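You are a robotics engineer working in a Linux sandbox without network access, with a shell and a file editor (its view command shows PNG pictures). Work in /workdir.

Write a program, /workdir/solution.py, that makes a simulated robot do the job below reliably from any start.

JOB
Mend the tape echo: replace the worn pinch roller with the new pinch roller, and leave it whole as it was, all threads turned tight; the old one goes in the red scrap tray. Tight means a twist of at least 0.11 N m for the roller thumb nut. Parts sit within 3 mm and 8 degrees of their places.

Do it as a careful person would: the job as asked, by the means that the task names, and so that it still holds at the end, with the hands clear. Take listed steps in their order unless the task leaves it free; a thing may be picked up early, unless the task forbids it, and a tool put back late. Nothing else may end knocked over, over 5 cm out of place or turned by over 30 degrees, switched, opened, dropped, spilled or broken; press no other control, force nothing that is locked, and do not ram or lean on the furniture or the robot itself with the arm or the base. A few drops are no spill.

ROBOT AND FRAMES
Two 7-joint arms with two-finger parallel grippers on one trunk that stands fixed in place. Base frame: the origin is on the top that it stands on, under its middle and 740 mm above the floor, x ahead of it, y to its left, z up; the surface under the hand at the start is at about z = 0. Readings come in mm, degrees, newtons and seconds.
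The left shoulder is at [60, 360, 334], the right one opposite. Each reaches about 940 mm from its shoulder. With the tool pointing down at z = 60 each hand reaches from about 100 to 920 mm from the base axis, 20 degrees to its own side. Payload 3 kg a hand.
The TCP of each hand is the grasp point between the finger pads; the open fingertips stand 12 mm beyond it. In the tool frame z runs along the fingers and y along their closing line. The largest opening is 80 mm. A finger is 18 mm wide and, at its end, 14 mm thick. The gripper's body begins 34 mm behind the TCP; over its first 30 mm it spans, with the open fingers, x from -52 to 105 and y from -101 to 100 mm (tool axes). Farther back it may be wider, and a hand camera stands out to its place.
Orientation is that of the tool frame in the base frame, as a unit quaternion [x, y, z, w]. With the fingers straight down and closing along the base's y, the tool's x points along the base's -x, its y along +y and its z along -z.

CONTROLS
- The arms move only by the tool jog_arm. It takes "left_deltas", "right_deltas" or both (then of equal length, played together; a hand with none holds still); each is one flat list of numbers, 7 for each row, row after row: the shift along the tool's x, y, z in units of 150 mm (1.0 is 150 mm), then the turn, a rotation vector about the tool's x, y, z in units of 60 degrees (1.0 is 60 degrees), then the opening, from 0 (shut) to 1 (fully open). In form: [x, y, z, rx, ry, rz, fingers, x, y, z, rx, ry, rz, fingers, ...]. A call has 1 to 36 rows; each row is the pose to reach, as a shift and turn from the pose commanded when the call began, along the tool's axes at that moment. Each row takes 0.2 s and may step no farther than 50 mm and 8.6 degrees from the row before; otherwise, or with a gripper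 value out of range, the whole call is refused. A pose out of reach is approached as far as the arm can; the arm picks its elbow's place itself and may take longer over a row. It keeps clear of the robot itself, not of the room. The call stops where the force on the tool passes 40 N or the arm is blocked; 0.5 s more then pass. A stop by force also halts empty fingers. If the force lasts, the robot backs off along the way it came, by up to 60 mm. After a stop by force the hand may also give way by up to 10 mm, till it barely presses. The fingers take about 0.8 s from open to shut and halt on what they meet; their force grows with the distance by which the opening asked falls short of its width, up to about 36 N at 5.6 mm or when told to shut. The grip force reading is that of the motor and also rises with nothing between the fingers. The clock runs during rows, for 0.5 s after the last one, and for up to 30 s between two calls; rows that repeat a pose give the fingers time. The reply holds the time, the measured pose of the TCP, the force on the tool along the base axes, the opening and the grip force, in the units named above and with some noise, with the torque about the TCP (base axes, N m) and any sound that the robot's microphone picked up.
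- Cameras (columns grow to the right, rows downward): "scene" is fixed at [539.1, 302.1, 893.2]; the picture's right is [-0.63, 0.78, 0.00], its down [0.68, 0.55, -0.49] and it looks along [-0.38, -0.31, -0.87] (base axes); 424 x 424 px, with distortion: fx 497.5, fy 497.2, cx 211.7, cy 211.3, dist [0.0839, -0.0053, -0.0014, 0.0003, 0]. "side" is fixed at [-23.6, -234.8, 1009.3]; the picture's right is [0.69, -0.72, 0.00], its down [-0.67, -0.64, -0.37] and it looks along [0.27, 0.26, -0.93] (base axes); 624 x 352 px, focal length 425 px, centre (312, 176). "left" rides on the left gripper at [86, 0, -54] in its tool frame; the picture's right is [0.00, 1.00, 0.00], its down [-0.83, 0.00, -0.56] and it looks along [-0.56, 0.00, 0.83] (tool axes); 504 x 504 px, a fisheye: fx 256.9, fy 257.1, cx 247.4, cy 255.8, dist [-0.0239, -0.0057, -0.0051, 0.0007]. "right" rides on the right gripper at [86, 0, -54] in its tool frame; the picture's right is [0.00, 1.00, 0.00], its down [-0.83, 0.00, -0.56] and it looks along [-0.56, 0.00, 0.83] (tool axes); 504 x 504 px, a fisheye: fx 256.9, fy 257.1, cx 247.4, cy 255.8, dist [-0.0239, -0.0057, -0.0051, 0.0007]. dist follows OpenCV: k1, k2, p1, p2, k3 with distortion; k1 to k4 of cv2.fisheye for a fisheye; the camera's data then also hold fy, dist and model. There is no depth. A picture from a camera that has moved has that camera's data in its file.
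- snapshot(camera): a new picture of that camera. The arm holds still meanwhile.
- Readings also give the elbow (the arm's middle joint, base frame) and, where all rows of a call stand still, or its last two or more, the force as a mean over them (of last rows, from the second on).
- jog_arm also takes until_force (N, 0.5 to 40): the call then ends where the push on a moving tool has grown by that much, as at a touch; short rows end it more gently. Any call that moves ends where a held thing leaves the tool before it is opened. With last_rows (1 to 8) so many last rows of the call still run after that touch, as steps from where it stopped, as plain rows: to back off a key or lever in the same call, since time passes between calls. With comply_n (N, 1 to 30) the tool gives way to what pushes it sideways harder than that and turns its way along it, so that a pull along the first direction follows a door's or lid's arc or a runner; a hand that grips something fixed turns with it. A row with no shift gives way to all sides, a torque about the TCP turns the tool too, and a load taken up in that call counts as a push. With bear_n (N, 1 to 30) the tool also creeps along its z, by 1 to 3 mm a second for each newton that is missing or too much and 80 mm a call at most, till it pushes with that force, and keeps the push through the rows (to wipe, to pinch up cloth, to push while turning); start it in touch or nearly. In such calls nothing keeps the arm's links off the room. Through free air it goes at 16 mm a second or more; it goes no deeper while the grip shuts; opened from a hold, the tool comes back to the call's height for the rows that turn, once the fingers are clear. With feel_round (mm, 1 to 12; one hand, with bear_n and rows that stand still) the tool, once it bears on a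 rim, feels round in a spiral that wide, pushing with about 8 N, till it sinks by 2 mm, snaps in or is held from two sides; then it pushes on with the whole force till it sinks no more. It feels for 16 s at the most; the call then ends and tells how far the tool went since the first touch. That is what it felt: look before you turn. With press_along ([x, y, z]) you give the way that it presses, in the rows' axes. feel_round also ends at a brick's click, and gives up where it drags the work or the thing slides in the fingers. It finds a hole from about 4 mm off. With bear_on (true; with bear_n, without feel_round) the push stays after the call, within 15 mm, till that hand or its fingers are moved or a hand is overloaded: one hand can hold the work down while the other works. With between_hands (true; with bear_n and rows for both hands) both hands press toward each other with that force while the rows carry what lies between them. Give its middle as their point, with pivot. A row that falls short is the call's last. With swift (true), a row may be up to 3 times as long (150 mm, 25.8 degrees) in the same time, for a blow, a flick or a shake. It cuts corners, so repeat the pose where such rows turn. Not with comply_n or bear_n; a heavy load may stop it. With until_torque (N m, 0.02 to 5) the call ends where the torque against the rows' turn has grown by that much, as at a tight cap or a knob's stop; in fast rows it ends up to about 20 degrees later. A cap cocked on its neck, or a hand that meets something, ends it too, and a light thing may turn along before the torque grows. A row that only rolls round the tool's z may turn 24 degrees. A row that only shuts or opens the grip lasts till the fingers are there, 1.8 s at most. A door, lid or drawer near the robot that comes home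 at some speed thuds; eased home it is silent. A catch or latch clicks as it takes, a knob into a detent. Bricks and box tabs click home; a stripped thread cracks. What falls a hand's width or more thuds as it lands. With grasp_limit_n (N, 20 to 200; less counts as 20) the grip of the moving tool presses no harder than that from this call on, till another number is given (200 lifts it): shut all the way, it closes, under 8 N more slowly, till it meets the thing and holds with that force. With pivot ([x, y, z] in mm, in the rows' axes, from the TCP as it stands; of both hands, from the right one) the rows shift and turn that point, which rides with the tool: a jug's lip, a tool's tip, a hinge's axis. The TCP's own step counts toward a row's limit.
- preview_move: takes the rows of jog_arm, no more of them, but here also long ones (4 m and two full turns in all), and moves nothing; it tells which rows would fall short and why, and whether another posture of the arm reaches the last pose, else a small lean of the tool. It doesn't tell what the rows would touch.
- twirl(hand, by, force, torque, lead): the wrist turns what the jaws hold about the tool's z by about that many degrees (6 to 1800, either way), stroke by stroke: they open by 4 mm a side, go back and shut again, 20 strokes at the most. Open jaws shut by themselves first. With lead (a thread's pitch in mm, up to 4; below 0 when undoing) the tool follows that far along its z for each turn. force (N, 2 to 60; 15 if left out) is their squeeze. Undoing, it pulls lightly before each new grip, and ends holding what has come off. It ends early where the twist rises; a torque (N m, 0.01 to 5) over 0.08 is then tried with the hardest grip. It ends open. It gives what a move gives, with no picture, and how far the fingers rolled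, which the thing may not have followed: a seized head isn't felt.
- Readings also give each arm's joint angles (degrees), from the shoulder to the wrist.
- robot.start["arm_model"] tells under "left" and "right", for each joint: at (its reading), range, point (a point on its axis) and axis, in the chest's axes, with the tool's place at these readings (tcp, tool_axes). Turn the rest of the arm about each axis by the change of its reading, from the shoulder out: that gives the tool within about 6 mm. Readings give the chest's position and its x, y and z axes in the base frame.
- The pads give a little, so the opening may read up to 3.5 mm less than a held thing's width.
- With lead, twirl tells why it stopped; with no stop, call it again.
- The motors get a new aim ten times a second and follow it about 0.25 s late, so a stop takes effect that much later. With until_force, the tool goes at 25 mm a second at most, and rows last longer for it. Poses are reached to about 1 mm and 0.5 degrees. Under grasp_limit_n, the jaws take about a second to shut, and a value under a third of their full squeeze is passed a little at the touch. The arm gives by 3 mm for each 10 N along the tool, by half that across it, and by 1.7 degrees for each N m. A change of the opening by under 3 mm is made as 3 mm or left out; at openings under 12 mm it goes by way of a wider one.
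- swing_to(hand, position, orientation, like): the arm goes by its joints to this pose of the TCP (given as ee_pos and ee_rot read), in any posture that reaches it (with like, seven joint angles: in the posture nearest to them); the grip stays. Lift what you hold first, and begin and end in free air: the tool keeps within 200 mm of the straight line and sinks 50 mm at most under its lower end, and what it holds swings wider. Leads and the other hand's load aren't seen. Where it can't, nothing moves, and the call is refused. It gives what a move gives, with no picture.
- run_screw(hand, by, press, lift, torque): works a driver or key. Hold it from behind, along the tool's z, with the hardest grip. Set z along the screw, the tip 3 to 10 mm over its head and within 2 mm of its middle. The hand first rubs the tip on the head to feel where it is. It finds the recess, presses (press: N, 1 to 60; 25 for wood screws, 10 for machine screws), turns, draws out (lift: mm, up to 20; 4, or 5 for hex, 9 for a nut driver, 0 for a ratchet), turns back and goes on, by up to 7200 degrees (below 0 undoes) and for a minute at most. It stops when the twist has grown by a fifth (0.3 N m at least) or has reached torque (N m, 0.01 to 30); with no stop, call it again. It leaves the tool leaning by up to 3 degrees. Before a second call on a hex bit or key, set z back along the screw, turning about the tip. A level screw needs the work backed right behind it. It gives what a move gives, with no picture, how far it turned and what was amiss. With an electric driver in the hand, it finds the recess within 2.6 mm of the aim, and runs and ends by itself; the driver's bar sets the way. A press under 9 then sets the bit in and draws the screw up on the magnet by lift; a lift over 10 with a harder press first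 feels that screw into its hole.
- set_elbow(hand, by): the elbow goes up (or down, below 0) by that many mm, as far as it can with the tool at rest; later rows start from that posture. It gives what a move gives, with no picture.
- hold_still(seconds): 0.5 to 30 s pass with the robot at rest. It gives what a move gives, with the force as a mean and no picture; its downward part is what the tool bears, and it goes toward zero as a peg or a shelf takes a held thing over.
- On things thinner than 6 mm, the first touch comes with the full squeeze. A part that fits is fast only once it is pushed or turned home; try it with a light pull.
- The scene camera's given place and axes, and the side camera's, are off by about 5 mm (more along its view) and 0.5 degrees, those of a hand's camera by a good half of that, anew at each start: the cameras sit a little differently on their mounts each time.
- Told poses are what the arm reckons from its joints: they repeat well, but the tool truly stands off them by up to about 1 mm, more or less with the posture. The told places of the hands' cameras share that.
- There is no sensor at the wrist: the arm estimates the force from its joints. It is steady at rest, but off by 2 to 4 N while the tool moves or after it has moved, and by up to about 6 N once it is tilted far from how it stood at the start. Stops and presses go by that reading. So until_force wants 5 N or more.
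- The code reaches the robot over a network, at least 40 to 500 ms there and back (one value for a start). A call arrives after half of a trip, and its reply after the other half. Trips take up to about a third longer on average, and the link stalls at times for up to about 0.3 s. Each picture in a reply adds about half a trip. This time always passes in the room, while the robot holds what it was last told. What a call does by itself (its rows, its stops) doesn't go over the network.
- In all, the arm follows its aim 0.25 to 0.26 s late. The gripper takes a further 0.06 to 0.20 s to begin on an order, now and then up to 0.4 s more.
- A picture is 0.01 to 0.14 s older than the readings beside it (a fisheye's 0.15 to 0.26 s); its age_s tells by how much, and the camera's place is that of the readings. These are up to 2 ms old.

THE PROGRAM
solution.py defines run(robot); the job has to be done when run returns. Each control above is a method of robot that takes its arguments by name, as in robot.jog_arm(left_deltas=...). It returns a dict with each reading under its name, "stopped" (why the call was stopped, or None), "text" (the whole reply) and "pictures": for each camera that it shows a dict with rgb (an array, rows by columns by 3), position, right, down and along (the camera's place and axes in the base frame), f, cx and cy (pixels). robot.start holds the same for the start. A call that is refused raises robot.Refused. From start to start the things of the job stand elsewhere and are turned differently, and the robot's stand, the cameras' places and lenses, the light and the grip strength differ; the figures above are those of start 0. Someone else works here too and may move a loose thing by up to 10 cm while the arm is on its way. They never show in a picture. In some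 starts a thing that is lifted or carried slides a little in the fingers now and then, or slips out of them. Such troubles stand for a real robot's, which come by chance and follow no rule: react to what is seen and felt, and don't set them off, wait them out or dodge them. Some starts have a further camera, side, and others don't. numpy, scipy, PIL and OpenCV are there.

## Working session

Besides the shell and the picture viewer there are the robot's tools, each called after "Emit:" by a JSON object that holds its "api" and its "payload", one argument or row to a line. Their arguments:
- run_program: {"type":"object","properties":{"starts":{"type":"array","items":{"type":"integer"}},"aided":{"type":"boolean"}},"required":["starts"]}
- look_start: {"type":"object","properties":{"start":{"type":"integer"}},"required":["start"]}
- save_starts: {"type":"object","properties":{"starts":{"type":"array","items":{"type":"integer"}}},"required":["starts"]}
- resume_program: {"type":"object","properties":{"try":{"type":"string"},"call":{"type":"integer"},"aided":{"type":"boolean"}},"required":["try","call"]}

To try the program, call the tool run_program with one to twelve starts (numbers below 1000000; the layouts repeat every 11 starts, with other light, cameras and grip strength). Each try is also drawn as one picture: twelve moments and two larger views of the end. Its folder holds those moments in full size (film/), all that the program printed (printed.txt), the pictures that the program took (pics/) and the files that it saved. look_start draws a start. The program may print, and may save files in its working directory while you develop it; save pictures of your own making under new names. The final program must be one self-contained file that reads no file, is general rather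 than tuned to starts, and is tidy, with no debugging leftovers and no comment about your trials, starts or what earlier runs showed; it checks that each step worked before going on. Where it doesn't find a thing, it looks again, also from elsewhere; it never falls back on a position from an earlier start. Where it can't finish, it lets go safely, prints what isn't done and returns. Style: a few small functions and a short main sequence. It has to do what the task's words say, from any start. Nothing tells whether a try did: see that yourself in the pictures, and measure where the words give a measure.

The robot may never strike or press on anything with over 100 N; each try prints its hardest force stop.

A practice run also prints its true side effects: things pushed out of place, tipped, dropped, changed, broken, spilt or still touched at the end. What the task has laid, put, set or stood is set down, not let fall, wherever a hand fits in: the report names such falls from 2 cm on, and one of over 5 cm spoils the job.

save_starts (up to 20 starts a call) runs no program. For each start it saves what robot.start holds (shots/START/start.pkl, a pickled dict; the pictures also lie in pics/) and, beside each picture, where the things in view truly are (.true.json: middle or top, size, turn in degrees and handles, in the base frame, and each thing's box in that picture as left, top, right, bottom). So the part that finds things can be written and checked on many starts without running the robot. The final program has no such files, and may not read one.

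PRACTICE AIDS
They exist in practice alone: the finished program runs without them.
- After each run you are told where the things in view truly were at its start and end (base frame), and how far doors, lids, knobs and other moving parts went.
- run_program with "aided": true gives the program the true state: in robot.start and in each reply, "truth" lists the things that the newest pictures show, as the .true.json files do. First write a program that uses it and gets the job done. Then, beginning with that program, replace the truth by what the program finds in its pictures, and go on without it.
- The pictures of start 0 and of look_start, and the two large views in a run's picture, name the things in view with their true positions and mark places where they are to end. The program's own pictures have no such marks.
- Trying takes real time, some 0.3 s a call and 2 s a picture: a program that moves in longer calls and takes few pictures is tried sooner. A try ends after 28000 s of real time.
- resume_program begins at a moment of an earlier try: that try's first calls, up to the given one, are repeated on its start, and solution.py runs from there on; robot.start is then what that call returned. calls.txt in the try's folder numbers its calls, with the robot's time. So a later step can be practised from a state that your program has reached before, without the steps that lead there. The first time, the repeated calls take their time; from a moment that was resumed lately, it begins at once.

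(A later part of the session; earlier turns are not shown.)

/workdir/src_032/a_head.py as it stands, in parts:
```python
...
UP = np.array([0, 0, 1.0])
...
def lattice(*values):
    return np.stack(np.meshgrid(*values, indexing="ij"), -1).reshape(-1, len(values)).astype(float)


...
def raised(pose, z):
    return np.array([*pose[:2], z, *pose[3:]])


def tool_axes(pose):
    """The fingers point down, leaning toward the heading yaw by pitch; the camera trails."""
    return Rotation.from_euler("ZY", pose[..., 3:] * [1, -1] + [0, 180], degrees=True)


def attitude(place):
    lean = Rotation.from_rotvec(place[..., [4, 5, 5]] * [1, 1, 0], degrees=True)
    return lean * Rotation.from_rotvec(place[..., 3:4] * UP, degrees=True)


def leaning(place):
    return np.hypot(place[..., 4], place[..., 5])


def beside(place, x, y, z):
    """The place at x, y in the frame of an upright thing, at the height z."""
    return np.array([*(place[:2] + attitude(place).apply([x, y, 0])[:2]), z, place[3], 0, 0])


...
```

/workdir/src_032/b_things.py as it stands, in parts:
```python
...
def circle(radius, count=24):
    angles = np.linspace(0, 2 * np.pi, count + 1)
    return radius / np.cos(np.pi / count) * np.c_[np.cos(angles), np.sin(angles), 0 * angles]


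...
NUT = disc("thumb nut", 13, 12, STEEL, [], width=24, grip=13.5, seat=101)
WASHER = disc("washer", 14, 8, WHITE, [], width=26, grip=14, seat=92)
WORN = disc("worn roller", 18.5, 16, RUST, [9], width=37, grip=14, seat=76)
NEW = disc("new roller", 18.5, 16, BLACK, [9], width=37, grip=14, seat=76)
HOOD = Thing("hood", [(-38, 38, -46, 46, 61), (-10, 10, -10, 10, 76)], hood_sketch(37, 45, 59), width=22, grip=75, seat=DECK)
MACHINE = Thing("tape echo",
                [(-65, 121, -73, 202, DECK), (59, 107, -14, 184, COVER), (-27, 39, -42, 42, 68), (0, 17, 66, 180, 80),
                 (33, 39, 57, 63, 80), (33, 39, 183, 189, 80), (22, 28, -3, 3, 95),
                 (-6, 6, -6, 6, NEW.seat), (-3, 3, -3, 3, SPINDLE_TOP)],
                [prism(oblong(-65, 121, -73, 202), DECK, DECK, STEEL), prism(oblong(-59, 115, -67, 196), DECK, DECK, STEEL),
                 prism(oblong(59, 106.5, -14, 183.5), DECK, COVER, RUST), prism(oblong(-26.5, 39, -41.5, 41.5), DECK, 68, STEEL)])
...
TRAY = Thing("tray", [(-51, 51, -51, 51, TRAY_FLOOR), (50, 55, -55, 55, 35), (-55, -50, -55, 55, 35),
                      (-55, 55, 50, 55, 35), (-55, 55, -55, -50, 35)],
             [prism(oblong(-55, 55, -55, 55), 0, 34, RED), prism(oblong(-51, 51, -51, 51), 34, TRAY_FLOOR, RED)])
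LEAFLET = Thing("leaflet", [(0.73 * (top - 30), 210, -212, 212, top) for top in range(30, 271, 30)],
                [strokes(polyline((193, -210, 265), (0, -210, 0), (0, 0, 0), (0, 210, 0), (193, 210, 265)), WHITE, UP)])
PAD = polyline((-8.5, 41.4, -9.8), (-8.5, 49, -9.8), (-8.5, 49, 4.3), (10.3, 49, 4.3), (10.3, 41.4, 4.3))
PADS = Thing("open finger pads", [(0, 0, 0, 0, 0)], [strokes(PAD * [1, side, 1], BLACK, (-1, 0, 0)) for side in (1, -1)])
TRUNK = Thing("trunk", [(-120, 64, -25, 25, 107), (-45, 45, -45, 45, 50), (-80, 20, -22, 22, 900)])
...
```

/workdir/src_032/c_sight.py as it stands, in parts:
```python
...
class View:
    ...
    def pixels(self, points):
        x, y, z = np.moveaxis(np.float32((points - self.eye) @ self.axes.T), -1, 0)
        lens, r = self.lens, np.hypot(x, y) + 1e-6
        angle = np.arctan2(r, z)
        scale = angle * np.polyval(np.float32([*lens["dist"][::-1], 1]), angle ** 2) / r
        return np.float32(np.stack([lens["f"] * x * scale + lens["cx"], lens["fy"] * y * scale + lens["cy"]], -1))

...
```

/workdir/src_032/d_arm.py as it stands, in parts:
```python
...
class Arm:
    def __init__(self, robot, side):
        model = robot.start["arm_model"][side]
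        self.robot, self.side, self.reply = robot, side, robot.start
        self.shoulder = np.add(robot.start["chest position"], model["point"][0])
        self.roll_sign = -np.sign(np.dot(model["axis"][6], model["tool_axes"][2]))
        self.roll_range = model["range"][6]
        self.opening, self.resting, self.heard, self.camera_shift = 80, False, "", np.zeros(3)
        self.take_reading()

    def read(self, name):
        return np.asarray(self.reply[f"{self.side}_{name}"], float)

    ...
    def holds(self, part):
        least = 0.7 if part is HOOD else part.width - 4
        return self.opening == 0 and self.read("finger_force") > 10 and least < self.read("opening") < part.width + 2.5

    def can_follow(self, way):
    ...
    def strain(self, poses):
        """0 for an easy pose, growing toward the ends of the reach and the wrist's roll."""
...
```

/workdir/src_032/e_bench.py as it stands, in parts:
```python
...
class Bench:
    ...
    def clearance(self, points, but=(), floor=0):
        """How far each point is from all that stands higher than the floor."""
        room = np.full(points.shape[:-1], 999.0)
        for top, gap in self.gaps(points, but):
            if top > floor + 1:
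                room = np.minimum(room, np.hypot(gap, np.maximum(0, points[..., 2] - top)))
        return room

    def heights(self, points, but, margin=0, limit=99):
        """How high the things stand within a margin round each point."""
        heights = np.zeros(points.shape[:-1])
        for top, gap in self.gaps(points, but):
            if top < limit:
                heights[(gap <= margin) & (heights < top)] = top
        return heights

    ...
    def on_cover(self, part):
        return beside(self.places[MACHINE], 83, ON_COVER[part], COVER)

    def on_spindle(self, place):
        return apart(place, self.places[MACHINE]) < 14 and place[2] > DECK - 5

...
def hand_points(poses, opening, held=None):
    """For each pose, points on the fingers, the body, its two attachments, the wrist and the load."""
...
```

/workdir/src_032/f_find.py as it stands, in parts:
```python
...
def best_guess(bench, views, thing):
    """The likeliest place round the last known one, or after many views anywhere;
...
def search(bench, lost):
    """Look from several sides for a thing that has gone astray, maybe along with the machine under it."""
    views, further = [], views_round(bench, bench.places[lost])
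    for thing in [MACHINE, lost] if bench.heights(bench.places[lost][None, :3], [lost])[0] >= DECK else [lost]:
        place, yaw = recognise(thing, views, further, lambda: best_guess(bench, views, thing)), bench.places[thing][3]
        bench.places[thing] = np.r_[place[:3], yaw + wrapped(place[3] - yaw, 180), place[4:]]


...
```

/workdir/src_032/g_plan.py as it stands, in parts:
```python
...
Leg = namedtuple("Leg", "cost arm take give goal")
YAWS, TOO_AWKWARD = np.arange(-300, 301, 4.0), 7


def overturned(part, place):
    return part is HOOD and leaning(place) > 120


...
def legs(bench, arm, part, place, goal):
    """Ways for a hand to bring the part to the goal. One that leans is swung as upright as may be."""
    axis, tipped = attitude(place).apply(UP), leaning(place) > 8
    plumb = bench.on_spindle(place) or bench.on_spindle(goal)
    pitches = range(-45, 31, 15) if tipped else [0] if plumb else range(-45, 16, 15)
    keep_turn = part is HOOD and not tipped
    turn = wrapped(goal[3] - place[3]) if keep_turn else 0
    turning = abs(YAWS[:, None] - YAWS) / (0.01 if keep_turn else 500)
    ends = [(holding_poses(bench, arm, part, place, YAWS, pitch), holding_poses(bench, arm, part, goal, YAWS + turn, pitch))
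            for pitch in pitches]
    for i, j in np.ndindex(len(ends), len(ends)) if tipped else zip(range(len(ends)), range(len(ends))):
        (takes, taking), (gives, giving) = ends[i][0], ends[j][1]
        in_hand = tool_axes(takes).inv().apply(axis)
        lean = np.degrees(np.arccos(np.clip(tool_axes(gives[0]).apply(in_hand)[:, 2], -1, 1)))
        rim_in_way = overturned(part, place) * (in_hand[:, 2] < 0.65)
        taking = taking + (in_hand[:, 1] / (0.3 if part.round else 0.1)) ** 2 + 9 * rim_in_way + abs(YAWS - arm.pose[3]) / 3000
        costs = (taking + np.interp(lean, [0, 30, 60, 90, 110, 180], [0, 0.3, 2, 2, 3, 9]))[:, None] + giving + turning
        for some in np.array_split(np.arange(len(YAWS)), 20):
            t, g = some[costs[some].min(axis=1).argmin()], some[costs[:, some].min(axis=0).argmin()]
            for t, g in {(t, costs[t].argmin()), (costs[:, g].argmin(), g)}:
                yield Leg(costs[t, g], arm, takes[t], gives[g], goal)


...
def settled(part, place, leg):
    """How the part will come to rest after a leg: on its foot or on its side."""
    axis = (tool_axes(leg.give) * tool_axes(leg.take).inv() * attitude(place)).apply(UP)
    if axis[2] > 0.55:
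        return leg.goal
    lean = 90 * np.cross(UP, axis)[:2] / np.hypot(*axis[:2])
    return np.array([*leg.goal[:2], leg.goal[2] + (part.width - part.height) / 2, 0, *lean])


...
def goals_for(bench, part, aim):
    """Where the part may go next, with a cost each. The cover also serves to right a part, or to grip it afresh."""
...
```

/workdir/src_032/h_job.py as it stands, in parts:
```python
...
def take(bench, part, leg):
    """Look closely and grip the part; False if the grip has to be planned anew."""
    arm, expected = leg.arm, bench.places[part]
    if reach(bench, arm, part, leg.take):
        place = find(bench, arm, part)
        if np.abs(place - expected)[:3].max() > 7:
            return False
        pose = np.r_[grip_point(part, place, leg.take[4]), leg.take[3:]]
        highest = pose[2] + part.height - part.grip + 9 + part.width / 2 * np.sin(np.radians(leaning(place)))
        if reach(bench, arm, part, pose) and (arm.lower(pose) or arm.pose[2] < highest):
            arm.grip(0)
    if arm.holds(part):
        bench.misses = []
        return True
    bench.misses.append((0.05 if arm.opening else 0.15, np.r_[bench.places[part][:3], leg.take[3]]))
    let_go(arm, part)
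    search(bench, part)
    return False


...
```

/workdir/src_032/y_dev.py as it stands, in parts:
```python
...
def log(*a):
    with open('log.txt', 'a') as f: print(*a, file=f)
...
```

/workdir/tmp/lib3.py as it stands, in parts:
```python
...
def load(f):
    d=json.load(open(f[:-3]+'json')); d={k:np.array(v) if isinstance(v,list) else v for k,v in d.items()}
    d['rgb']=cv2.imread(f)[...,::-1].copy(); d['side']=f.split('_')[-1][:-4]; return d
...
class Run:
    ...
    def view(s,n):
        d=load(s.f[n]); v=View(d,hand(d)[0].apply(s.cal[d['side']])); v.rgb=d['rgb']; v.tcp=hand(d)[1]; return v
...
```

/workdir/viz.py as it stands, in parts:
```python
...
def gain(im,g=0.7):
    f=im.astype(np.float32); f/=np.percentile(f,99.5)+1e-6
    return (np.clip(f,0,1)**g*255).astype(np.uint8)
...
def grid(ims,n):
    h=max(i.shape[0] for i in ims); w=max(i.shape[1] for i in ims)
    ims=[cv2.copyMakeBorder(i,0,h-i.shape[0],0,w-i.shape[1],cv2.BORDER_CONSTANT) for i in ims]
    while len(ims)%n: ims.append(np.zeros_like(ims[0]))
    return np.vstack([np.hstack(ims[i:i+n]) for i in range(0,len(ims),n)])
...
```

```bash
cd /workdir; grep -c PROBE runs/033_start142/log.txt; grep PROBE runs/033_start142/log.txt | grep " ok$" | cut -c1-100; grep PROBE runs/033_start142/log.txt | grep -v " ok$" | awk '{for(i=1;i<=NF;i++) if($i=="cost") c=$(i+1); if (c<6.5) print}' | cut -c1-420 | head -50
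```

```text
318
PROBE right [ 168.  -435.    17.3  -60.   -52. ] cost 6.9 strain 0.7 19 ok
PROBE right [ 168.  -435.    17.3  -45.   -52. ] cost 6.7 strain 0.6 19 ok
PROBE right [ 168.  -435.    17.3  -30.   -52. ] cost 2.4 strain 0.6 19 ok
PROBE right [ 168.  -435.    17.3  -15.   -52. ] cost 1.7 strain 0.7 19 ok
PROBE right [ 168.  -435.    17.6  -60.   -45. ] cost 7.4 strain 1.4 19 ok
PROBE right [ 168.  -435.    17.6  -45.   -45. ] cost 7.3 strain 1.3 19 ok
PROBE right [ 168.  -435.    17.6  -30.   -45. ] cost 7.3 strain 1.2 19 ok
PROBE right [ 168.  -435.    17.6  -15.   -45. ] cost 2.9 strain 1.3 19 ok
PROBE right [ 168.  -435.    17.6  135.    45. ] cost 7.3 strain 1.3 19 ok
PROBE right [ 168.  -435.    17.6  150.    45. ] cost 3.4 strain 1.6 19 ok
PROBE right [ 168.  -435.    17.6  165.    45. ] cost 3.8 strain 2.9 19 ok
PROBE left [ 168.  -435.    17.3 -240.   -52. ] cost 6.1 strain 0.0 29 left hand would fall short: row 18, 19, 20, 21, 22, 23, 24, 25, 26, 27, 28, 29 (row 18: the arm would meet the other arm; short by 16.0 mm and 4.0 degrees; no clear posture reaches the last pose from here)
PROBE left [ 168.  -435.    17.3 -225.   -52. ] cost 6.2 strain 0.1 29 left hand would fall short: row 18, 19, 20, 21, 22, 23, 24, 25, 26, 27, 28, 29 (row 18: the arm would meet the other arm; short by 24.0 mm and 6.0 degrees; no clear posture reaches the last pose from here)
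PROBE left [ 168.  -435.    17.3 -210.   -52. ] cost 6.4 strain 0.3 29 left hand would fall short: row 18, 19, 20, 21, 22, 23, 24, 25, 26, 27, 28, 29 (row 18: the arm would meet the other arm; short by 21.0 mm and 4.0 degrees; no clear posture reaches the last pose from here)
PROBE left [ 168.  -435.    17.3    0.   -52. ] cost 5.9 strain 4.9 29 left hand would fall short: row 26, 27, 28, 29 (row 26: the arm is stretched; short by 26.0 mm and 2.0 degrees; no clear posture reaches the last pose from here)
PROBE left [ 168.  -435.    17.3   15.   -52. ] cost 4.2 strain 3.0 29 left hand would fall short: row 25, 26, 27, 28, 29 (row 25: the arm would meet the robot's body; short by 23.0 mm and 1.0 degrees; no clear posture reaches the last pose from here)
PROBE left [ 168.  -435.    17.6 -240.   -45. ] cost 6.0 strain 0.0 29 left hand would fall short: row 19, 20, 21, 22, 23, 24, 25, 26, 27, 28, 29 (row 19: the arm would meet the other arm; short by 37.0 mm and 9.0 degrees; no clear posture reaches the last pose from here)
PROBE left [ 168.  -435.    17.6 -225.   -45. ] cost 6.1 strain 0.1 29 left hand would fall short: row 18, 19, 20, 21, 22, 23, 24, 25, 26, 27, 28, 29 (row 18: the arm would meet the other arm; short by 4.0 mm and 1.0 degrees; no clear posture reaches the last pose from here)
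PROBE left [ 168.  -435.    17.6 -210.   -45. ] cost 6.3 strain 0.3 29 left hand would fall short: row 18, 19, 20, 21, 22, 23, 24, 25, 26, 27, 28, 29 (row 18: the arm would meet the other arm; short by 4.0 mm and 1.0 degrees; no clear posture reaches the last pose from here)
PROBE left [ 168.  -435.    17.6   15.   -45. ] cost 4.6 strain 2.8 29 left hand would fall short: row 25, 26, 27, 28, 29 (row 25: the arm would meet the robot's body; short by 22.0 mm and 1.0 degrees; no clear posture reaches the last pose from here)
PROBE left [ 168.  -435.    17.4 -240.   -30. ] cost 5.9 strain 0.1 29 left hand would fall short: row 20, 21, 22, 23, 24, 25, 26, 27, 28, 29 (row 20: the arm would meet the other arm; short by 32.0 mm and 8.0 degrees; no clear posture reaches the last pose from here)
PROBE left [ 168.  -435.    17.4 -225.   -30. ] cost 6.1 strain 0.2 29 left hand would fall short: row 20, 21, 22, 23, 24, 25, 26, 27, 28, 29 (row 20: the arm would meet the other arm; short by 37.0 mm and 8.0 degrees; no clear posture reaches the last pose from here)
PROBE left [ 168.  -435.    17.4 -210.   -30. ] cost 6.3 strain 0.5 29 left hand would fall short: row 20, 21, 22, 23, 24, 25, 26, 27, 28, 29 (row 20: the arm would meet the other arm; short by 40.0 mm and 8.0 degrees; no clear posture reaches the last pose from here)
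PROBE left [ 168.  -435.    16.2 -240.   -15. ] cost 6.2 strain 0.6 29 left hand would fall short: row 21, 22, 23, 24, 25, 26, 27, 28, 29 (row 21: the arm would meet the other arm; short by 7.0 mm and 2.0 degrees; no clear posture reaches the last pose from here)
PROBE left [ 168.  -435.    16.2 -225.   -15. ] cost 6.4 strain 0.8 29 left hand would fall short: row 21, 22, 23, 24, 25, 26, 27, 28, 29 (row 21: the arm would meet the other arm; short by 12.0 mm and 3.0 degrees; no clear posture reaches the last pose from here)
PROBE left [ 168.  -435.    16.2 -120.    15. ] cost 6.4 strain 0.8 29 left hand would fall short: row 23, 24, 25, 26, 27, 28, 29 (row 23: the arm would meet the robot's body; short by 31.0 mm and 4.0 degrees; no clear posture reaches the last pose from here)
PROBE left [ 168.  -435.    16.2 -105.    15. ] cost 6.2 strain 0.6 29 left hand would fall short: row 22, 23, 24, 25, 26, 27, 28, 29 (row 22: the arm would meet the robot's body; short by 7.0 mm and 1.0 degrees; no clear posture reaches the last pose from here)
PROBE left [ 168.  -435.    16.2  -90.    15. ] cost 6.2 strain 0.6 29 left hand would fall short: row 22, 23, 24, 25, 26, 27, 28, 29 (row 22: the arm would meet the other arm; short by 15.0 mm and 2.0 degrees; no clear posture reaches the last pose from here)
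PROBE left [ 168.  -435.    16.2  -75.    15. ] cost 6.2 strain 0.6 29 left hand would fall short: row 22, 23, 24, 25, 26, 27, 28, 29 (row 22: the arm would meet the other arm; short by 22.0 mm and 2.0 degrees; no clear posture reaches the last pose from here)
PROBE left [ 168.  -435.    16.2  -60.    15. ] cost 6.2 strain 0.6 29 left hand would fall short: row 22, 23, 24, 25, 26, 27, 28, 29 (row 22: the arm would meet the other arm; short by 24.0 mm and 2.0 degrees; no clear posture reaches the last pose from here)
PROBE left [ 168.  -435.    16.2  -45.    15. ] cost 6.4 strain 0.8 29 left hand would fall short: row 22, 23, 24, 25, 26, 27, 28, 29 (row 22: the arm would meet the other arm; short by 23.0 mm and 1.0 degrees; no clear posture reaches the last pose from here)
PROBE left [ 168.  -435.    17.4 -195.    30. ] cost 5.9 strain 4.7 29 left hand would fall short: row 26, 27, 28, 29 (row 26: the arm is stretched; short by 16.0 mm and 4.0 degrees; no clear posture reaches the last pose from here)
PROBE left [ 168.  -435.    17.4 -180.    30. ] cost 4.0 strain 3.2 29 left hand would fall short: row 25, 26, 27, 28, 29 (row 25: the arm would meet the robot's body; short by 20.0 mm and 4.0 degrees; no clear posture reaches the last pose from here)
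PROBE left [ 168.  -435.    17.4 -165.    30. ] cost 3.2 strain 1.9 29 left hand would fall short: row 24, 25, 26, 27, 28, 29 (row 24: the arm would meet the robot's body; short by 19.0 mm and 4.0 degrees; no clear posture reaches the last pose from here)
PROBE left [ 168.  -435.    17.4 -135.    30. ] cost 6.3 strain 0.5 29 left hand would fall short: row 23, 24, 25, 26, 27, 28, 29 (row 23: the arm would meet the robot's body; short by 22.0 mm and 4.0 degrees; no clear posture reaches the last pose from here)
PROBE left [ 168.  -435.    17.4 -120.    30. ] cost 6.1 strain 0.3 29 left hand would fall short: row 23, 24, 25, 26, 27, 28, 29 (row 23: the arm would meet the robot's body; short by 34.0 mm and 5.0 degrees; no clear posture reaches the last pose from here)
PROBE left [ 168.  -435.    17.4 -105.    30. ] cost 5.9 strain 0.1 29 left hand would fall short: row 22, 23, 24, 25, 26, 27, 28, 29 (row 22: the arm would meet the robot's body; short by 8.0 mm and 1.0 degrees; no clear posture reaches the last pose from here)
PROBE left [ 168.  -435.    17.4  -90.    30. ] cost 5.9 strain 0.1 29 left hand would fall short: row 22, 23, 24, 25, 26, 27, 28, 29 (row 22: the arm would meet the other arm; short by 9.0 mm and 1.0 degrees; no clear posture reaches the last pose from here)
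PROBE left [ 168.  -435.    17.4  -75.    30. ] cost 5.9 strain 0.1 29 left hand would fall short: row 22, 23, 24, 25, 26, 27, 28, 29 (row 22: the arm would meet the other arm; short by 22.0 mm and 2.0 degrees; no clear posture reaches the last pose from here)
PROBE left [ 168.  -435.    17.4  -60.    30. ] cost 5.9 strain 0.1 29 left hand would fall short: row 22, 23, 24, 25, 26, 27, 28, 29 (row 22: the arm would meet the other arm; short by 26.0 mm and 2.0 degrees; no clear posture reaches the last pose from here)
PROBE left [ 168.  -435.    17.4  -45.    30. ] cost 6.1 strain 0.2 29 left hand would fall short: row 21, 22, 23, 24, 25, 26, 27, 28, 29 (row 21: the arm would meet the other arm; short by 10.0 mm and 1.0 degrees; no clear posture reaches the last pose from here)
PROBE left [ 168.  -435.    17.4  -30.    30. ] cost 6.3 strain 0.5 29 left hand would fall short: row 20, 21, 22, 23, 24, 25, 26, 27, 28, 29 (row 20: the arm would meet the robot's body; short by 10.0 mm and 0.0 degrees; no clear posture reaches the last pose from here)
PROBE left [ 168.  -435.    17.6 -180.    45. ] cost 4.9 strain 4.3 29 left hand would fall short: row 25, 26, 27, 28, 29 (row 25: the arm would meet the robot's body; short by 24.0 mm and 5.0 degrees; no clear posture reaches the last pose from here)
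PROBE left [ 168.  -435.    17.6 -165.    45. ] cost 3.3 strain 2.3 29 left hand would fall short: row 24, 25, 26, 27, 28, 29 (row 24: the arm would meet the robot's body; short by 19.0 mm and 4.0 degrees; no clear posture reaches the last pose from here)
PROBE left [ 168.  -435.    17.6 -135.    45. ] cost 6.4 strain 0.3 29 left hand would fall short: row 22, 23, 24, 25, 26, 27, 28, 29 (row 22: the arm would meet the other arm; short by 7.0 mm and 1.0 degrees; no clear posture reaches the last pose from here)
PROBE left [ 168.  -435.    17.6 -120.    45. ] cost 6.1 strain 0.1 29 left hand would fall short: row 23, 24, 25, 26, 27, 28, 29 (row 23: the arm would meet the robot's body; short by 35.0 mm and 5.0 degrees; no clear posture reaches the last pose from here)
PROBE left [ 168.  -435.    17.6 -105.    45. ] cost 6.0 strain 0.0 29 left hand would fall short: row 22, 23, 24, 25, 26, 27, 28, 29 (row 22: the arm would meet the robot's body; short by 9.0 mm and 1.0 degrees; no clear posture reaches the last pose from here)
PROBE left [ 168.  -435.    17.6  -90.    45. ] cost 6.0 strain 0.0 29 left hand would fall short: row 22, 23, 24, 25, 26, 27, 28, 29 (row 22: the arm would meet the other arm; short by 9.0 mm and 1.0 degrees; no clear posture reaches the last pose from here)
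PROBE left [ 168.  -435.    17.6  -75.    45. ] cost 6.0 strain 0.0 29 left hand would fall short: row 22, 23, 24, 25, 26, 27, 28, 29 (row 22: the arm would meet the other arm; short by 18.0 mm and 2.0 degrees; no clear posture reaches the last pose from here)
PROBE left [ 168.  -435.    17.6  -60.    45. ] cost 6.0 strain 0.0 29 left hand would fall short: row 22, 23, 24, 25, 26, 27, 28, 29 (row 22: the arm would meet the other arm; short by 27.0 mm and 2.0 degrees; no clear posture reaches the last pose from here)
PROBE left [ 168.  -435.    17.6  -45.    45. ] cost 6.1 strain 0.1 29 left hand would fall short: row 21, 22, 23, 24, 25, 26, 27, 28, 29 (row 21: the arm would meet the other arm; short by 10.0 mm and 1.0 degrees; no clear posture reaches the last pose from here)
PROBE left [ 168.  -435.    17.6  -30.    45. ] cost 6.3 strain 0.3 29 left hand would fall short: row 20, 21, 22, 23, 24, 25, 26, 27, 28, 29 (row 20: the arm would meet the other arm; short by 10.0 mm and 1.0 degrees; no clear posture reaches the last pose from here)
PROBE right [ 168.  -435.    17.3    0.   -52. ] cost 1.8 strain 0.9 19 right hand would fall short: row 17, 18, 19 (row 17: the arm would meet the robot's body; short by 21.0 mm and 1.0 degrees; another posture of the arm reaches the last pose)
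PROBE right [ 168.  -435.    17.3   15.   -52. ] cost 2.3 strain 1.2 19 right hand would fall short: row 16, 17, 18, 19 (row 16: the arm would meet the robot's body; short by 11.0 mm and 3.0 degrees; no clear posture reaches the last pose from here; it does with the tool turned by [-4.0, 15.0, 0.0] degrees about the base axes)
PROBE right [ 168.  -435.    17.6   15.   -45. ] cost 3.8 strain 2.0 19 right hand would fall short: row 15, 16, 17, 18, 19 (row 15: the arm would meet the robot's body; short by 6.0 mm and 1.0 degrees; no clear posture reaches the last pose from here; it does with the tool turned by [-4.0, 15.0, 0.0] degrees about the base axes)
PROBE right [ 168.  -435.    17.4  150.    30. ] cost 5.1 strain 3.7 19 right hand would fall short: row 12, 13, 14, 15, 16, 17, 18, 19 (row 12: joint 2, 4 at its end (1 is at the shoulder); short by 11.0 mm and 2.0 degrees; another posture of the arm reaches the last pose)
PROBE right [ 168.  -435.    17.4  165.    30. ] cost 6.1 strain 5.0 19 right hand would fall short: row 13, 14, 15, 16, 17, 18, 19 (row 13: joint 4, 7 at its end (1 is at the shoulder); short by 27.0 mm and 7.0 degrees; another posture of the arm reaches the last pose)
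PROBE right [ 168.  -435.    17.6  180.    45. ] cost 5.6 strain 4.9 19 right hand would fall short: row 17, 18, 19 (row 17: the arm would meet the robot's body; short by 13.0 mm and 3.0 degrees; another posture of the arm reaches the last pose)
```

```bash
cd /workdir; cat > tmp/e19.py <<'E'
import pickle
exec(open('/workdir/tmp/lib3.py').read())
for _f in ('d_arm','g_plan','h_job'): exec(open(f'/workdir/src/{_f}.py').read())
class Rb: Refused=Exception; start=pickle.load(open('/workdir/shots/9/start.pkl','rb'))
def bench141():
    b=Bench(Rb()); P={MACHINE:[271,-215.7,0,8,0,0],HOOD:[325,-370,0,9,0,0],TRAY:[93,150,0,-2,0,0],NEW:[121,-70,0,0,0,0],WASHER:[341,-126,72,0,0,0],WORN:[92,151,4,0,0,0],NUT:[350,-188,72,0,0,0]}
    P[LEAFLET]=beside(np.array([542,-30,0,3,0,0.]),-96,0,0); b.places={k:np.array(v,float) for k,v in P.items()}
    for a in b.arms: a.pose=np.array([340,1.08*a.shoulder[1],620,0,0.])
    return b
if __name__=='__main__':
    b=bench141(); R=Run('032_start141'); import viz
    for ns in ((162,168,176),(190,194,198)):
        V=[R.view(n) for n in ns]; s,p=best_guess(b,V,NEW); print(s,p,attitude(p).apply(UP)); b.places[NEW]=p
        for arm in b.arms:
            L=sorted(legs(b,arm,NEW,p,b.on_cover(NEW)),key=lambda l:l.cost)
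            for l in L[:4]:
                room=b.clearance(hand_points(l.take[None],51),[NEW],p[2]).min()
                print(arm.side,'%.1f'%l.cost,l.take,l.give,'room %.1f strain %.1f'%(room,arm.strain(l.take[None])[0]))
    ims=[]
    for n in (149,162,168,176,190,194):
        v=R.view(n); px=v.pixels(np.array([[134,-99,19.]]))[0].astype(int); x,y=np.clip(px,110,394)
        ims.append(cv2.resize(viz.gain(v.rgb,.55)[y-110:y+110,x-110:x+110],None,fx=2,fy=2,interpolation=cv2.INTER_CUBIC)[...,::-1])
    cv2.imwrite('/workdir/tmp/a.png',viz.grid(ims,3))
E
PYTHONPATH=/workdir python tmp/e19.py
```

```text
Traceback (most recent call last):
  File "/workdir/tmp/e19.py", line 2, in <module>
    exec(open('/workdir/tmp/lib3.py').read())
    ~~~~^^^^^^^^^^^^^^^^^^^^^^^^^^^^^^^^^^^^^
  File "<string>", line 3, in <module>
  File "<string>", line 12, in <module>
ModuleNotFoundError: No module named 'cv2'
```

```bash
cd /workdir; echo $PYTHONPATH; sed -i '1s/.*/import pickle,sys; sys.path.insert(0,"\/workdir")/' tmp/e19.py; python tmp/e19.py
```

```text
0.9236714699563899 [ 133.71 -100.29   10.3    -0.28  -94.23   -0.54] [-0.01  1.   -0.07]
left 6.8 [ 133.71 -100.29   22.14  -88.     30.  ] [333.01 -60.56  89.56 -40.   -45.  ] room 0.0 strain 0.0
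left 6.8 [ 133.71 -100.29   22.14  -88.     30.  ] [333.01 -60.56  89.56 -40.   -45.  ] room 0.0 strain 0.0
left 6.8 [ 133.71 -100.29   22.14  -88.     30.  ] [333.01 -60.56  89.39 -88.   -30.  ] room 0.0 strain 0.0
left 6.8 [ 133.71 -100.29   22.14  -88.     30.  ] [333.01 -60.56  89.39 -76.   -30.  ] room 0.0 strain 0.0
right 6.8 [ 133.71 -100.29   22.3    92.    -45.  ] [333.01 -60.56  89.39 132.    30.  ] room 0.0 strain 0.0
right 6.8 [ 133.71 -100.29   22.3    92.    -45.  ] [333.01 -60.56  89.39 132.    30.  ] room 0.0 strain 0.0
right 6.8 [ 133.71 -100.29   22.3    92.    -45.  ] [333.01 -60.56  89.39 136.    30.  ] room 0.0 strain 0.0
right 6.9 [ 133.71 -100.29   22.3    92.    -45.  ] [333.01 -60.56  88.18 136.    15.  ] room 0.0 strain 0.0
0.9184975924804614 [ 133.96 -101.23   10.9   -11.95  -92.86    3.2 ] [ 0.03  1.   -0.05]
left 6.7 [ 133.96 -101.23   22.59  -92.     30.  ] [333.01 -60.56  89.39 -92.   -30.  ] room 0.0 strain 0.0
left 6.8 [ 133.96 -101.23   22.59  -92.     30.  ] [333.01 -60.56  89.39 -76.   -30.  ] room 0.0 strain 0.0
left 6.8 [ 133.96 -101.23   22.59  -92.     30.  ] [333.01 -60.56  89.56 -40.   -45.  ] room 0.0 strain 0.0
left 6.8 [ 133.96 -101.23   22.59  -92.     30.  ] [333.01 -60.56  89.56 -40.   -45.  ] room 0.0 strain 0.0
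right 6.8 [ 133.96 -101.23   22.76   88.    -45.  ] [333.01 -60.56  89.39 132.    30.  ] room 0.0 strain 0.0
right 6.8 [ 133.96 -101.23   22.76   88.    -45.  ] [333.01 -60.56  89.39 132.    30.  ] room 0.0 strain 0.0
right 6.8 [ 133.96 -101.23   22.76   88.    -45.  ] [333.01 -60.56  89.39 136.    30.  ] room 0.0 strain 0.0
right 6.8 [ 133.96 -101.23   22.76   88.    -45.  ] [333.01 -60.56  88.18 136.    15.  ] room 0.0 strain 0.0
```

View /workdir/tmp/a.png

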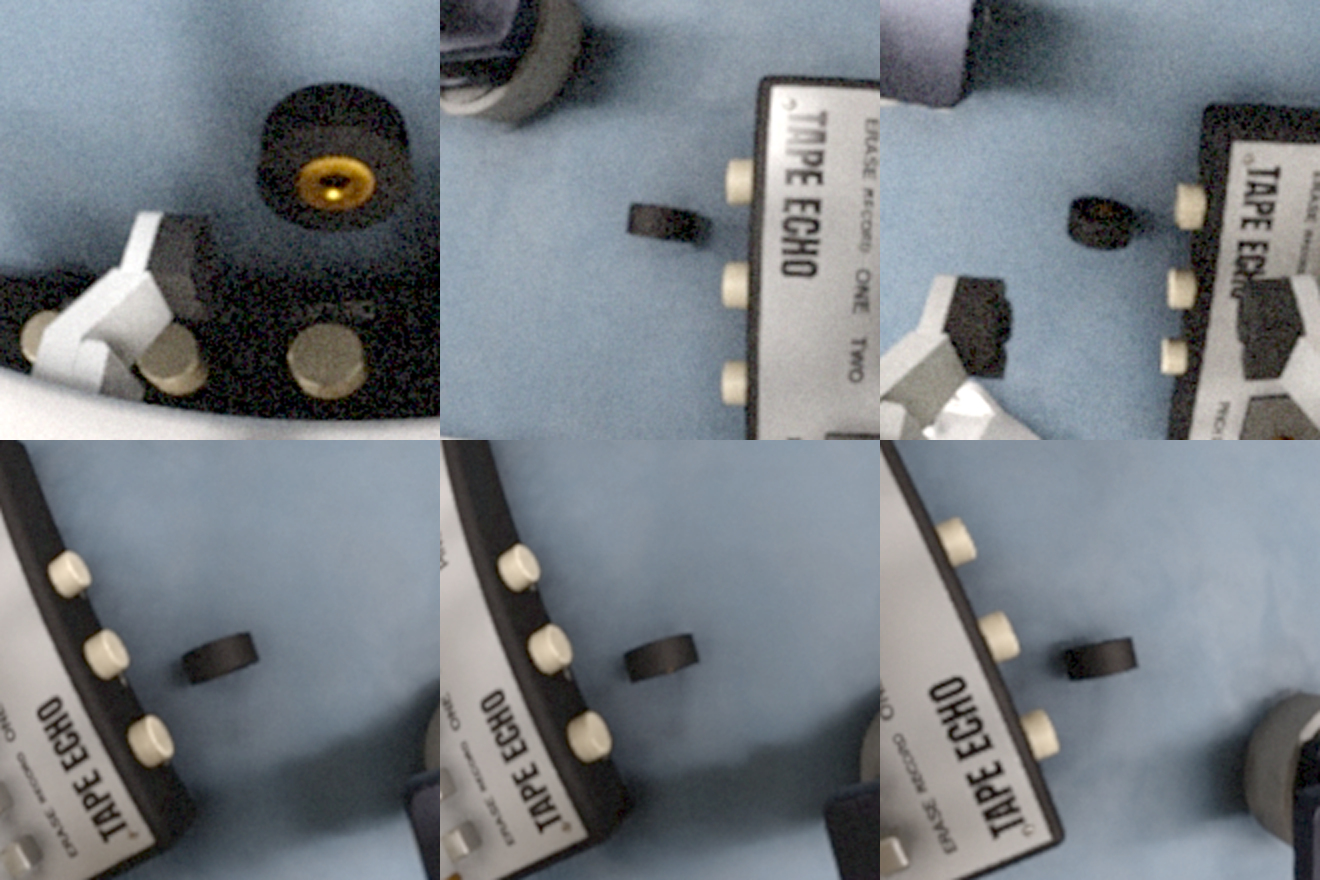

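```bash
cd /workdir; python - <<'E'
def sub(f,a,b):
    s=open(f).read(); assert s.count(a)==1,(f,a); open(f,'w').write(s.replace(a,b))
g='src/g_plan.py'
sub(g,'''YAWS, TOO_AWKWARD = np.arange(-300, 301, 4.0), 7
''','''YAWS, PITCHES, TOO_AWKWARD = np.arange(-300, 301, 4.0), (-51, -45, -30, -15, 0, 15, 30), 7


def axis_in_hand(place, poses):
    return tool_axes(poses).inv().apply(attitude(place).apply(UP))
''')
sub(g,'''    """Ways for a hand to bring the part to the goal. One that leans is swung as upright as may be."""
    axis, tipped = attitude(place).apply(UP), leaning(place) > 8
    plumb = bench.on_spindle(place) or bench.on_spindle(goal)
    pitches = range(-45, 31, 15) if tipped else [0] if plumb else range(-45, 16, 15)
''','''    """Ways for a hand to bring the part to the goal. One that leans is swung as upright as may be;
    a disc on its rim may also be carried by its faces, to where there is room for that."""
    tipped, plumb = leaning(place) > 8, bench.on_spindle(place) or bench.on_spindle(goal)
    pitches = [0] if plumb and not tipped else PITCHES
''')
sub(g,'''        in_hand = tool_axes(takes).inv().apply(axis)
''','''        in_hand = axis_in_hand(place, takes)
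''')
sub(g,'''        rim_in_way = overturned(part, place) * (in_hand[:, 2] < 0.65)
        taking = taking + (in_hand[:, 1] / (0.3 if part.round else 0.1)) ** 2 + 9 * rim_in_way + abs(YAWS - arm.pose[3]) / 3000
''','''        rim_in_way, skew = overturned(part, place) * (in_hand[:, 2] < 0.65), in_hand[:, 1] ** 2
        skew = 11 * np.minimum(skew, 1.15 - skew) if part.round else 100 * skew
        taking = taking + skew + 9 * rim_in_way + abs(YAWS - arm.pose[3]) / 3000
''')
sub(g,'np.arange(len(YAWS)), 20)','np.arange(len(YAWS)), 50)')
sub(g,'''    axis = (tool_axes(leg.give) * tool_axes(leg.take).inv() * attitude(place)).apply(UP)
''','''    axis = tool_axes(leg.give).apply(axis_in_hand(place, leg.take))
''')
d='src/d_arm.py'
sub(d,'''        self.opening, self.resting, self.heard, self.camera_shift = 80, False, "", np.zeros(3)
''','''        self.opening, self.resting, self.by_faces, self.heard, self.camera_shift = 80, False, False, "", np.zeros(3)
''')
sub(d,'''        least = 0.7 if part is HOOD else part.width - 4
        return self.opening == 0 and self.read("finger_force") > 10 and least < self.read("opening") < part.width + 2.5
''','''        width = part.height if self.by_faces else part.width
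        least = 0.7 if part is HOOD else width - 4
        return self.opening == 0 and self.read("finger_force") > 10 and least < self.read("opening") < width + 2.5
''')
sub('src/h_job.py','''    arm, expected = leg.arm, bench.places[part]
''','''    arm, expected = leg.arm, bench.places[part]
    arm.by_faces = abs(axis_in_hand(expected, leg.take)[1]) > 0.7
''')
E
cat > tmp/e20.py <<'E'
exec(open('/workdir/tmp/e19.py').read().split("if __name__")[0])
b=bench141(); p=np.array([133.71,-100.29,10.3,-0.28,-94.23,-0.54]); b.places[NEW]=p
t=time.time()
for arm in b.arms:
    L=sorted(legs(b,arm,NEW,p,b.on_cover(NEW)),key=lambda l:l.cost); seen=set()
    for l in L:
        if tuple(l.take) in seen or len(seen)>5: continue
        seen.add(tuple(l.take))
        room=b.clearance(hand_points(l.take[None],51),[NEW],p[2]).min()
        print(arm.side,'%.1f'%l.cost,l.take,l.give,'room %.1f strain %.1f'%(room,arm.strain(l.take[None])[0]),settled(NEW,p,l))
print(time.time()-t)
E
python tmp/e20.py
```

```text
left 4.2 [ 133.71 -100.29   20.92    0.     15.  ] [333.01 -60.56  86.   -36.     0.  ] room 18.8 strain 0.0 [333.01 -60.56  82.5    0.   -74.09  51.09]
left 4.3 [ 133.71 -100.29   20.92 -180.    -15.  ] [ 333.01  -60.56   86.   -216.      0.  ] room 24.4 strain 0.0 [333.01 -60.56  82.5    0.   -74.09  51.09]
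left 4.4 [ 133.71 -100.29   20.92   -4.     15.  ] [333.01 -60.56  88.18 -36.   -15.  ] room 18.4 strain 0.0 [333.01 -60.56  82.5    0.   -77.83  45.19]
left 4.4 [ 133.71 -100.29   20.92    4.     15.  ] [333.01 -60.56  86.   -36.     0.  ] room 19.5 strain 0.1 [333.01 -60.56  82.5    0.   -70.48  55.97]
left 4.4 [ 133.71 -100.29   20.92 -176.    -15.  ] [ 333.01  -60.56   86.   -216.      0.  ] room 19.5 strain 0.0 [333.01 -60.56  82.5    0.   -70.48  55.97]
left 4.4 [ 133.71 -100.29   20.92 -184.    -15.  ] [ 333.01  -60.56   88.18 -216.     15.  ] room 23.2 strain 0.0 [333.01 -60.56  82.5    0.   -77.83  45.19]
right 6.5 [ 133.71 -100.29   20.92   -4.     15.  ] [333.01 -60.56  86.   -32.     0.  ] room 18.4 strain 2.3 [333.01 -60.56  82.5    0.   -80.39  40.47]
right 6.6 [ 133.71 -100.29   20.92  176.    -15.  ] [333.01 -60.56  86.   144.     0.  ] room 23.2 strain 2.3 [333.01 -60.56  82.5    0.   -77.37  45.98]
right 6.7 [ 133.71 -100.29   20.92  172.    -15.  ] [333.01 -60.56  88.18 144.    15.  ] room 20.9 strain 2.2 [333.01 -60.56  82.5    0.   -80.42  40.41]
right 6.7 [ 133.71 -100.29   22.07   92.    -51.  ] [333.01 -60.56  88.18 136.    15.  ] room 0.0 strain 0.0 [333.01 -60.56  72.     8.     0.     0.  ]
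right 6.8 [ 133.71 -100.29   22.3    92.    -45.  ] [333.01 -60.56  89.39 132.    30.  ] room 0.0 strain 0.0 [333.01 -60.56  72.     8.     0.     0.  ]
right 6.8 [ 133.71 -100.29   20.92  168.    -15.  ] [333.01 -60.56  86.   144.     0.  ] room 15.7 strain 2.1 [333.01 -60.56  82.5    0.   -82.84  35.18]
1.3207933902740479
```

```bash
cd /workdir; cat > tmp/e21.py <<'E'
exec(open('/workdir/tmp/e19.py').read().split("if __name__")[0])
import re,viz
def layout(n):
    f=[f for f in sorted(glob.glob('/workdir/runs/0[123]*_start*/log.txt'),reverse=True) if int(re.search(r'start(\d+)',f)[1])%11==n and 'open finger' in open(f).read(3000)][0]
    L=open(f).read(); P={}
    for th in (HOOD,MACHINE,TRAY,LEAFLET,NEW):
        m=[m for m in re.finditer(r'M %s \d views \d+ score \S+ \[([^\]]*)\]'%th.name,L[:L.index('LEG')])][-1]; P[th]=np.array(m[1].split(),float)
    P[HOOD]=np.r_[np.array(re.search(r'LEG hood aside.*\[([^\]]*)\] \S+s',L)[1].split(),float)]
    b=Bench(Rb()); b.places=P
    for a in b.arms: a.pose=np.array([340,1.08*a.shoulder[1],620,0,0.])
    P[WORN]=raised(P[TRAY],4); P[NUT]=b.on_cover(NUT); P[WASHER]=b.on_cover(WASHER)
    return b
def best(b,part,aim):
    place=b.places[part]
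    return min(l.cost+c for c,g in goals_for(b,part,aim) for a in b.arms for l in legs(b,a,part,place,g))
def job(n):
    b=layout(n); rng=np.random.default_rng(n); home=b.places[NEW].copy(); out=[]
    for kind in ('moved','rim'):
        k=0
        while k<(24 if kind=='moved' else 24):
            if kind=='moved': a=rng.uniform(0,7); p=home+np.r_[rng.uniform(50,100)*np.array([np.cos(a),np.sin(a)]),0,0,0,0]
            else:
                t=rng.uniform(); p=home*(1-t)+t*b.places[MACHINE]+np.r_[rng.normal(size=2)*35,0,0,0,0]; a=rng.uniform(0,7); p[2:]=10.5,0,90*np.cos(a),90*np.sin(a)
            if b.clearance(np.array([[*p[:2],5]]),[NEW])[0]<(35 if kind=='moved' else 19): continue
            b.places[NEW]=p; k+=1; out.append((kind,p,best(b,NEW,'seat')))
    b.places[NEW]=home
    g=lattice(range(-100,620,2),range(-700,500,2),[0]).reshape(360,-1,3); H=b.heights(g,[NEW],limit=1000)
    im=cv2.cvtColor(np.uint8(np.clip(H*1.5,0,200)),cv2.COLOR_GRAY2BGR)
    for kind,p,c in out:
        col=(0,255,0) if c<5.3 else (0,200,255) if c<7 else (0,0,255); q=np.array([p[1]+700,p[0]+100])/2
        if kind=='moved': cv2.circle(im,tuple(q.astype(int)),8,col,1)
        else: d=np.array([p[5],p[4]])/10; cv2.line(im,tuple((q-d).astype(int)),tuple((q+d).astype(int)),col,2)
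    return out,im
from multiprocessing import Pool
cv2.setNumThreads(1)
with Pool(2) as P: R=P.map(job,range(11))
for kind in('moved','rim'):
    c=np.array([c for o,_ in R for k,p,c in o if k==kind]); print(kind,len(c),'>5.3',(c>5.3).mean().round(3),'>7',(c>7).mean().round(3))
cv2.imwrite('/workdir/tmp/a.png',viz.grid([im for _,im in R],3))
E
OMP_NUM_THREADS=1 timeout 570 python tmp/e21.py
```

```text
moved 264 >5.3 0.019 >7 0.0
rim 264 >5.3 0.239 >7 0.011
```

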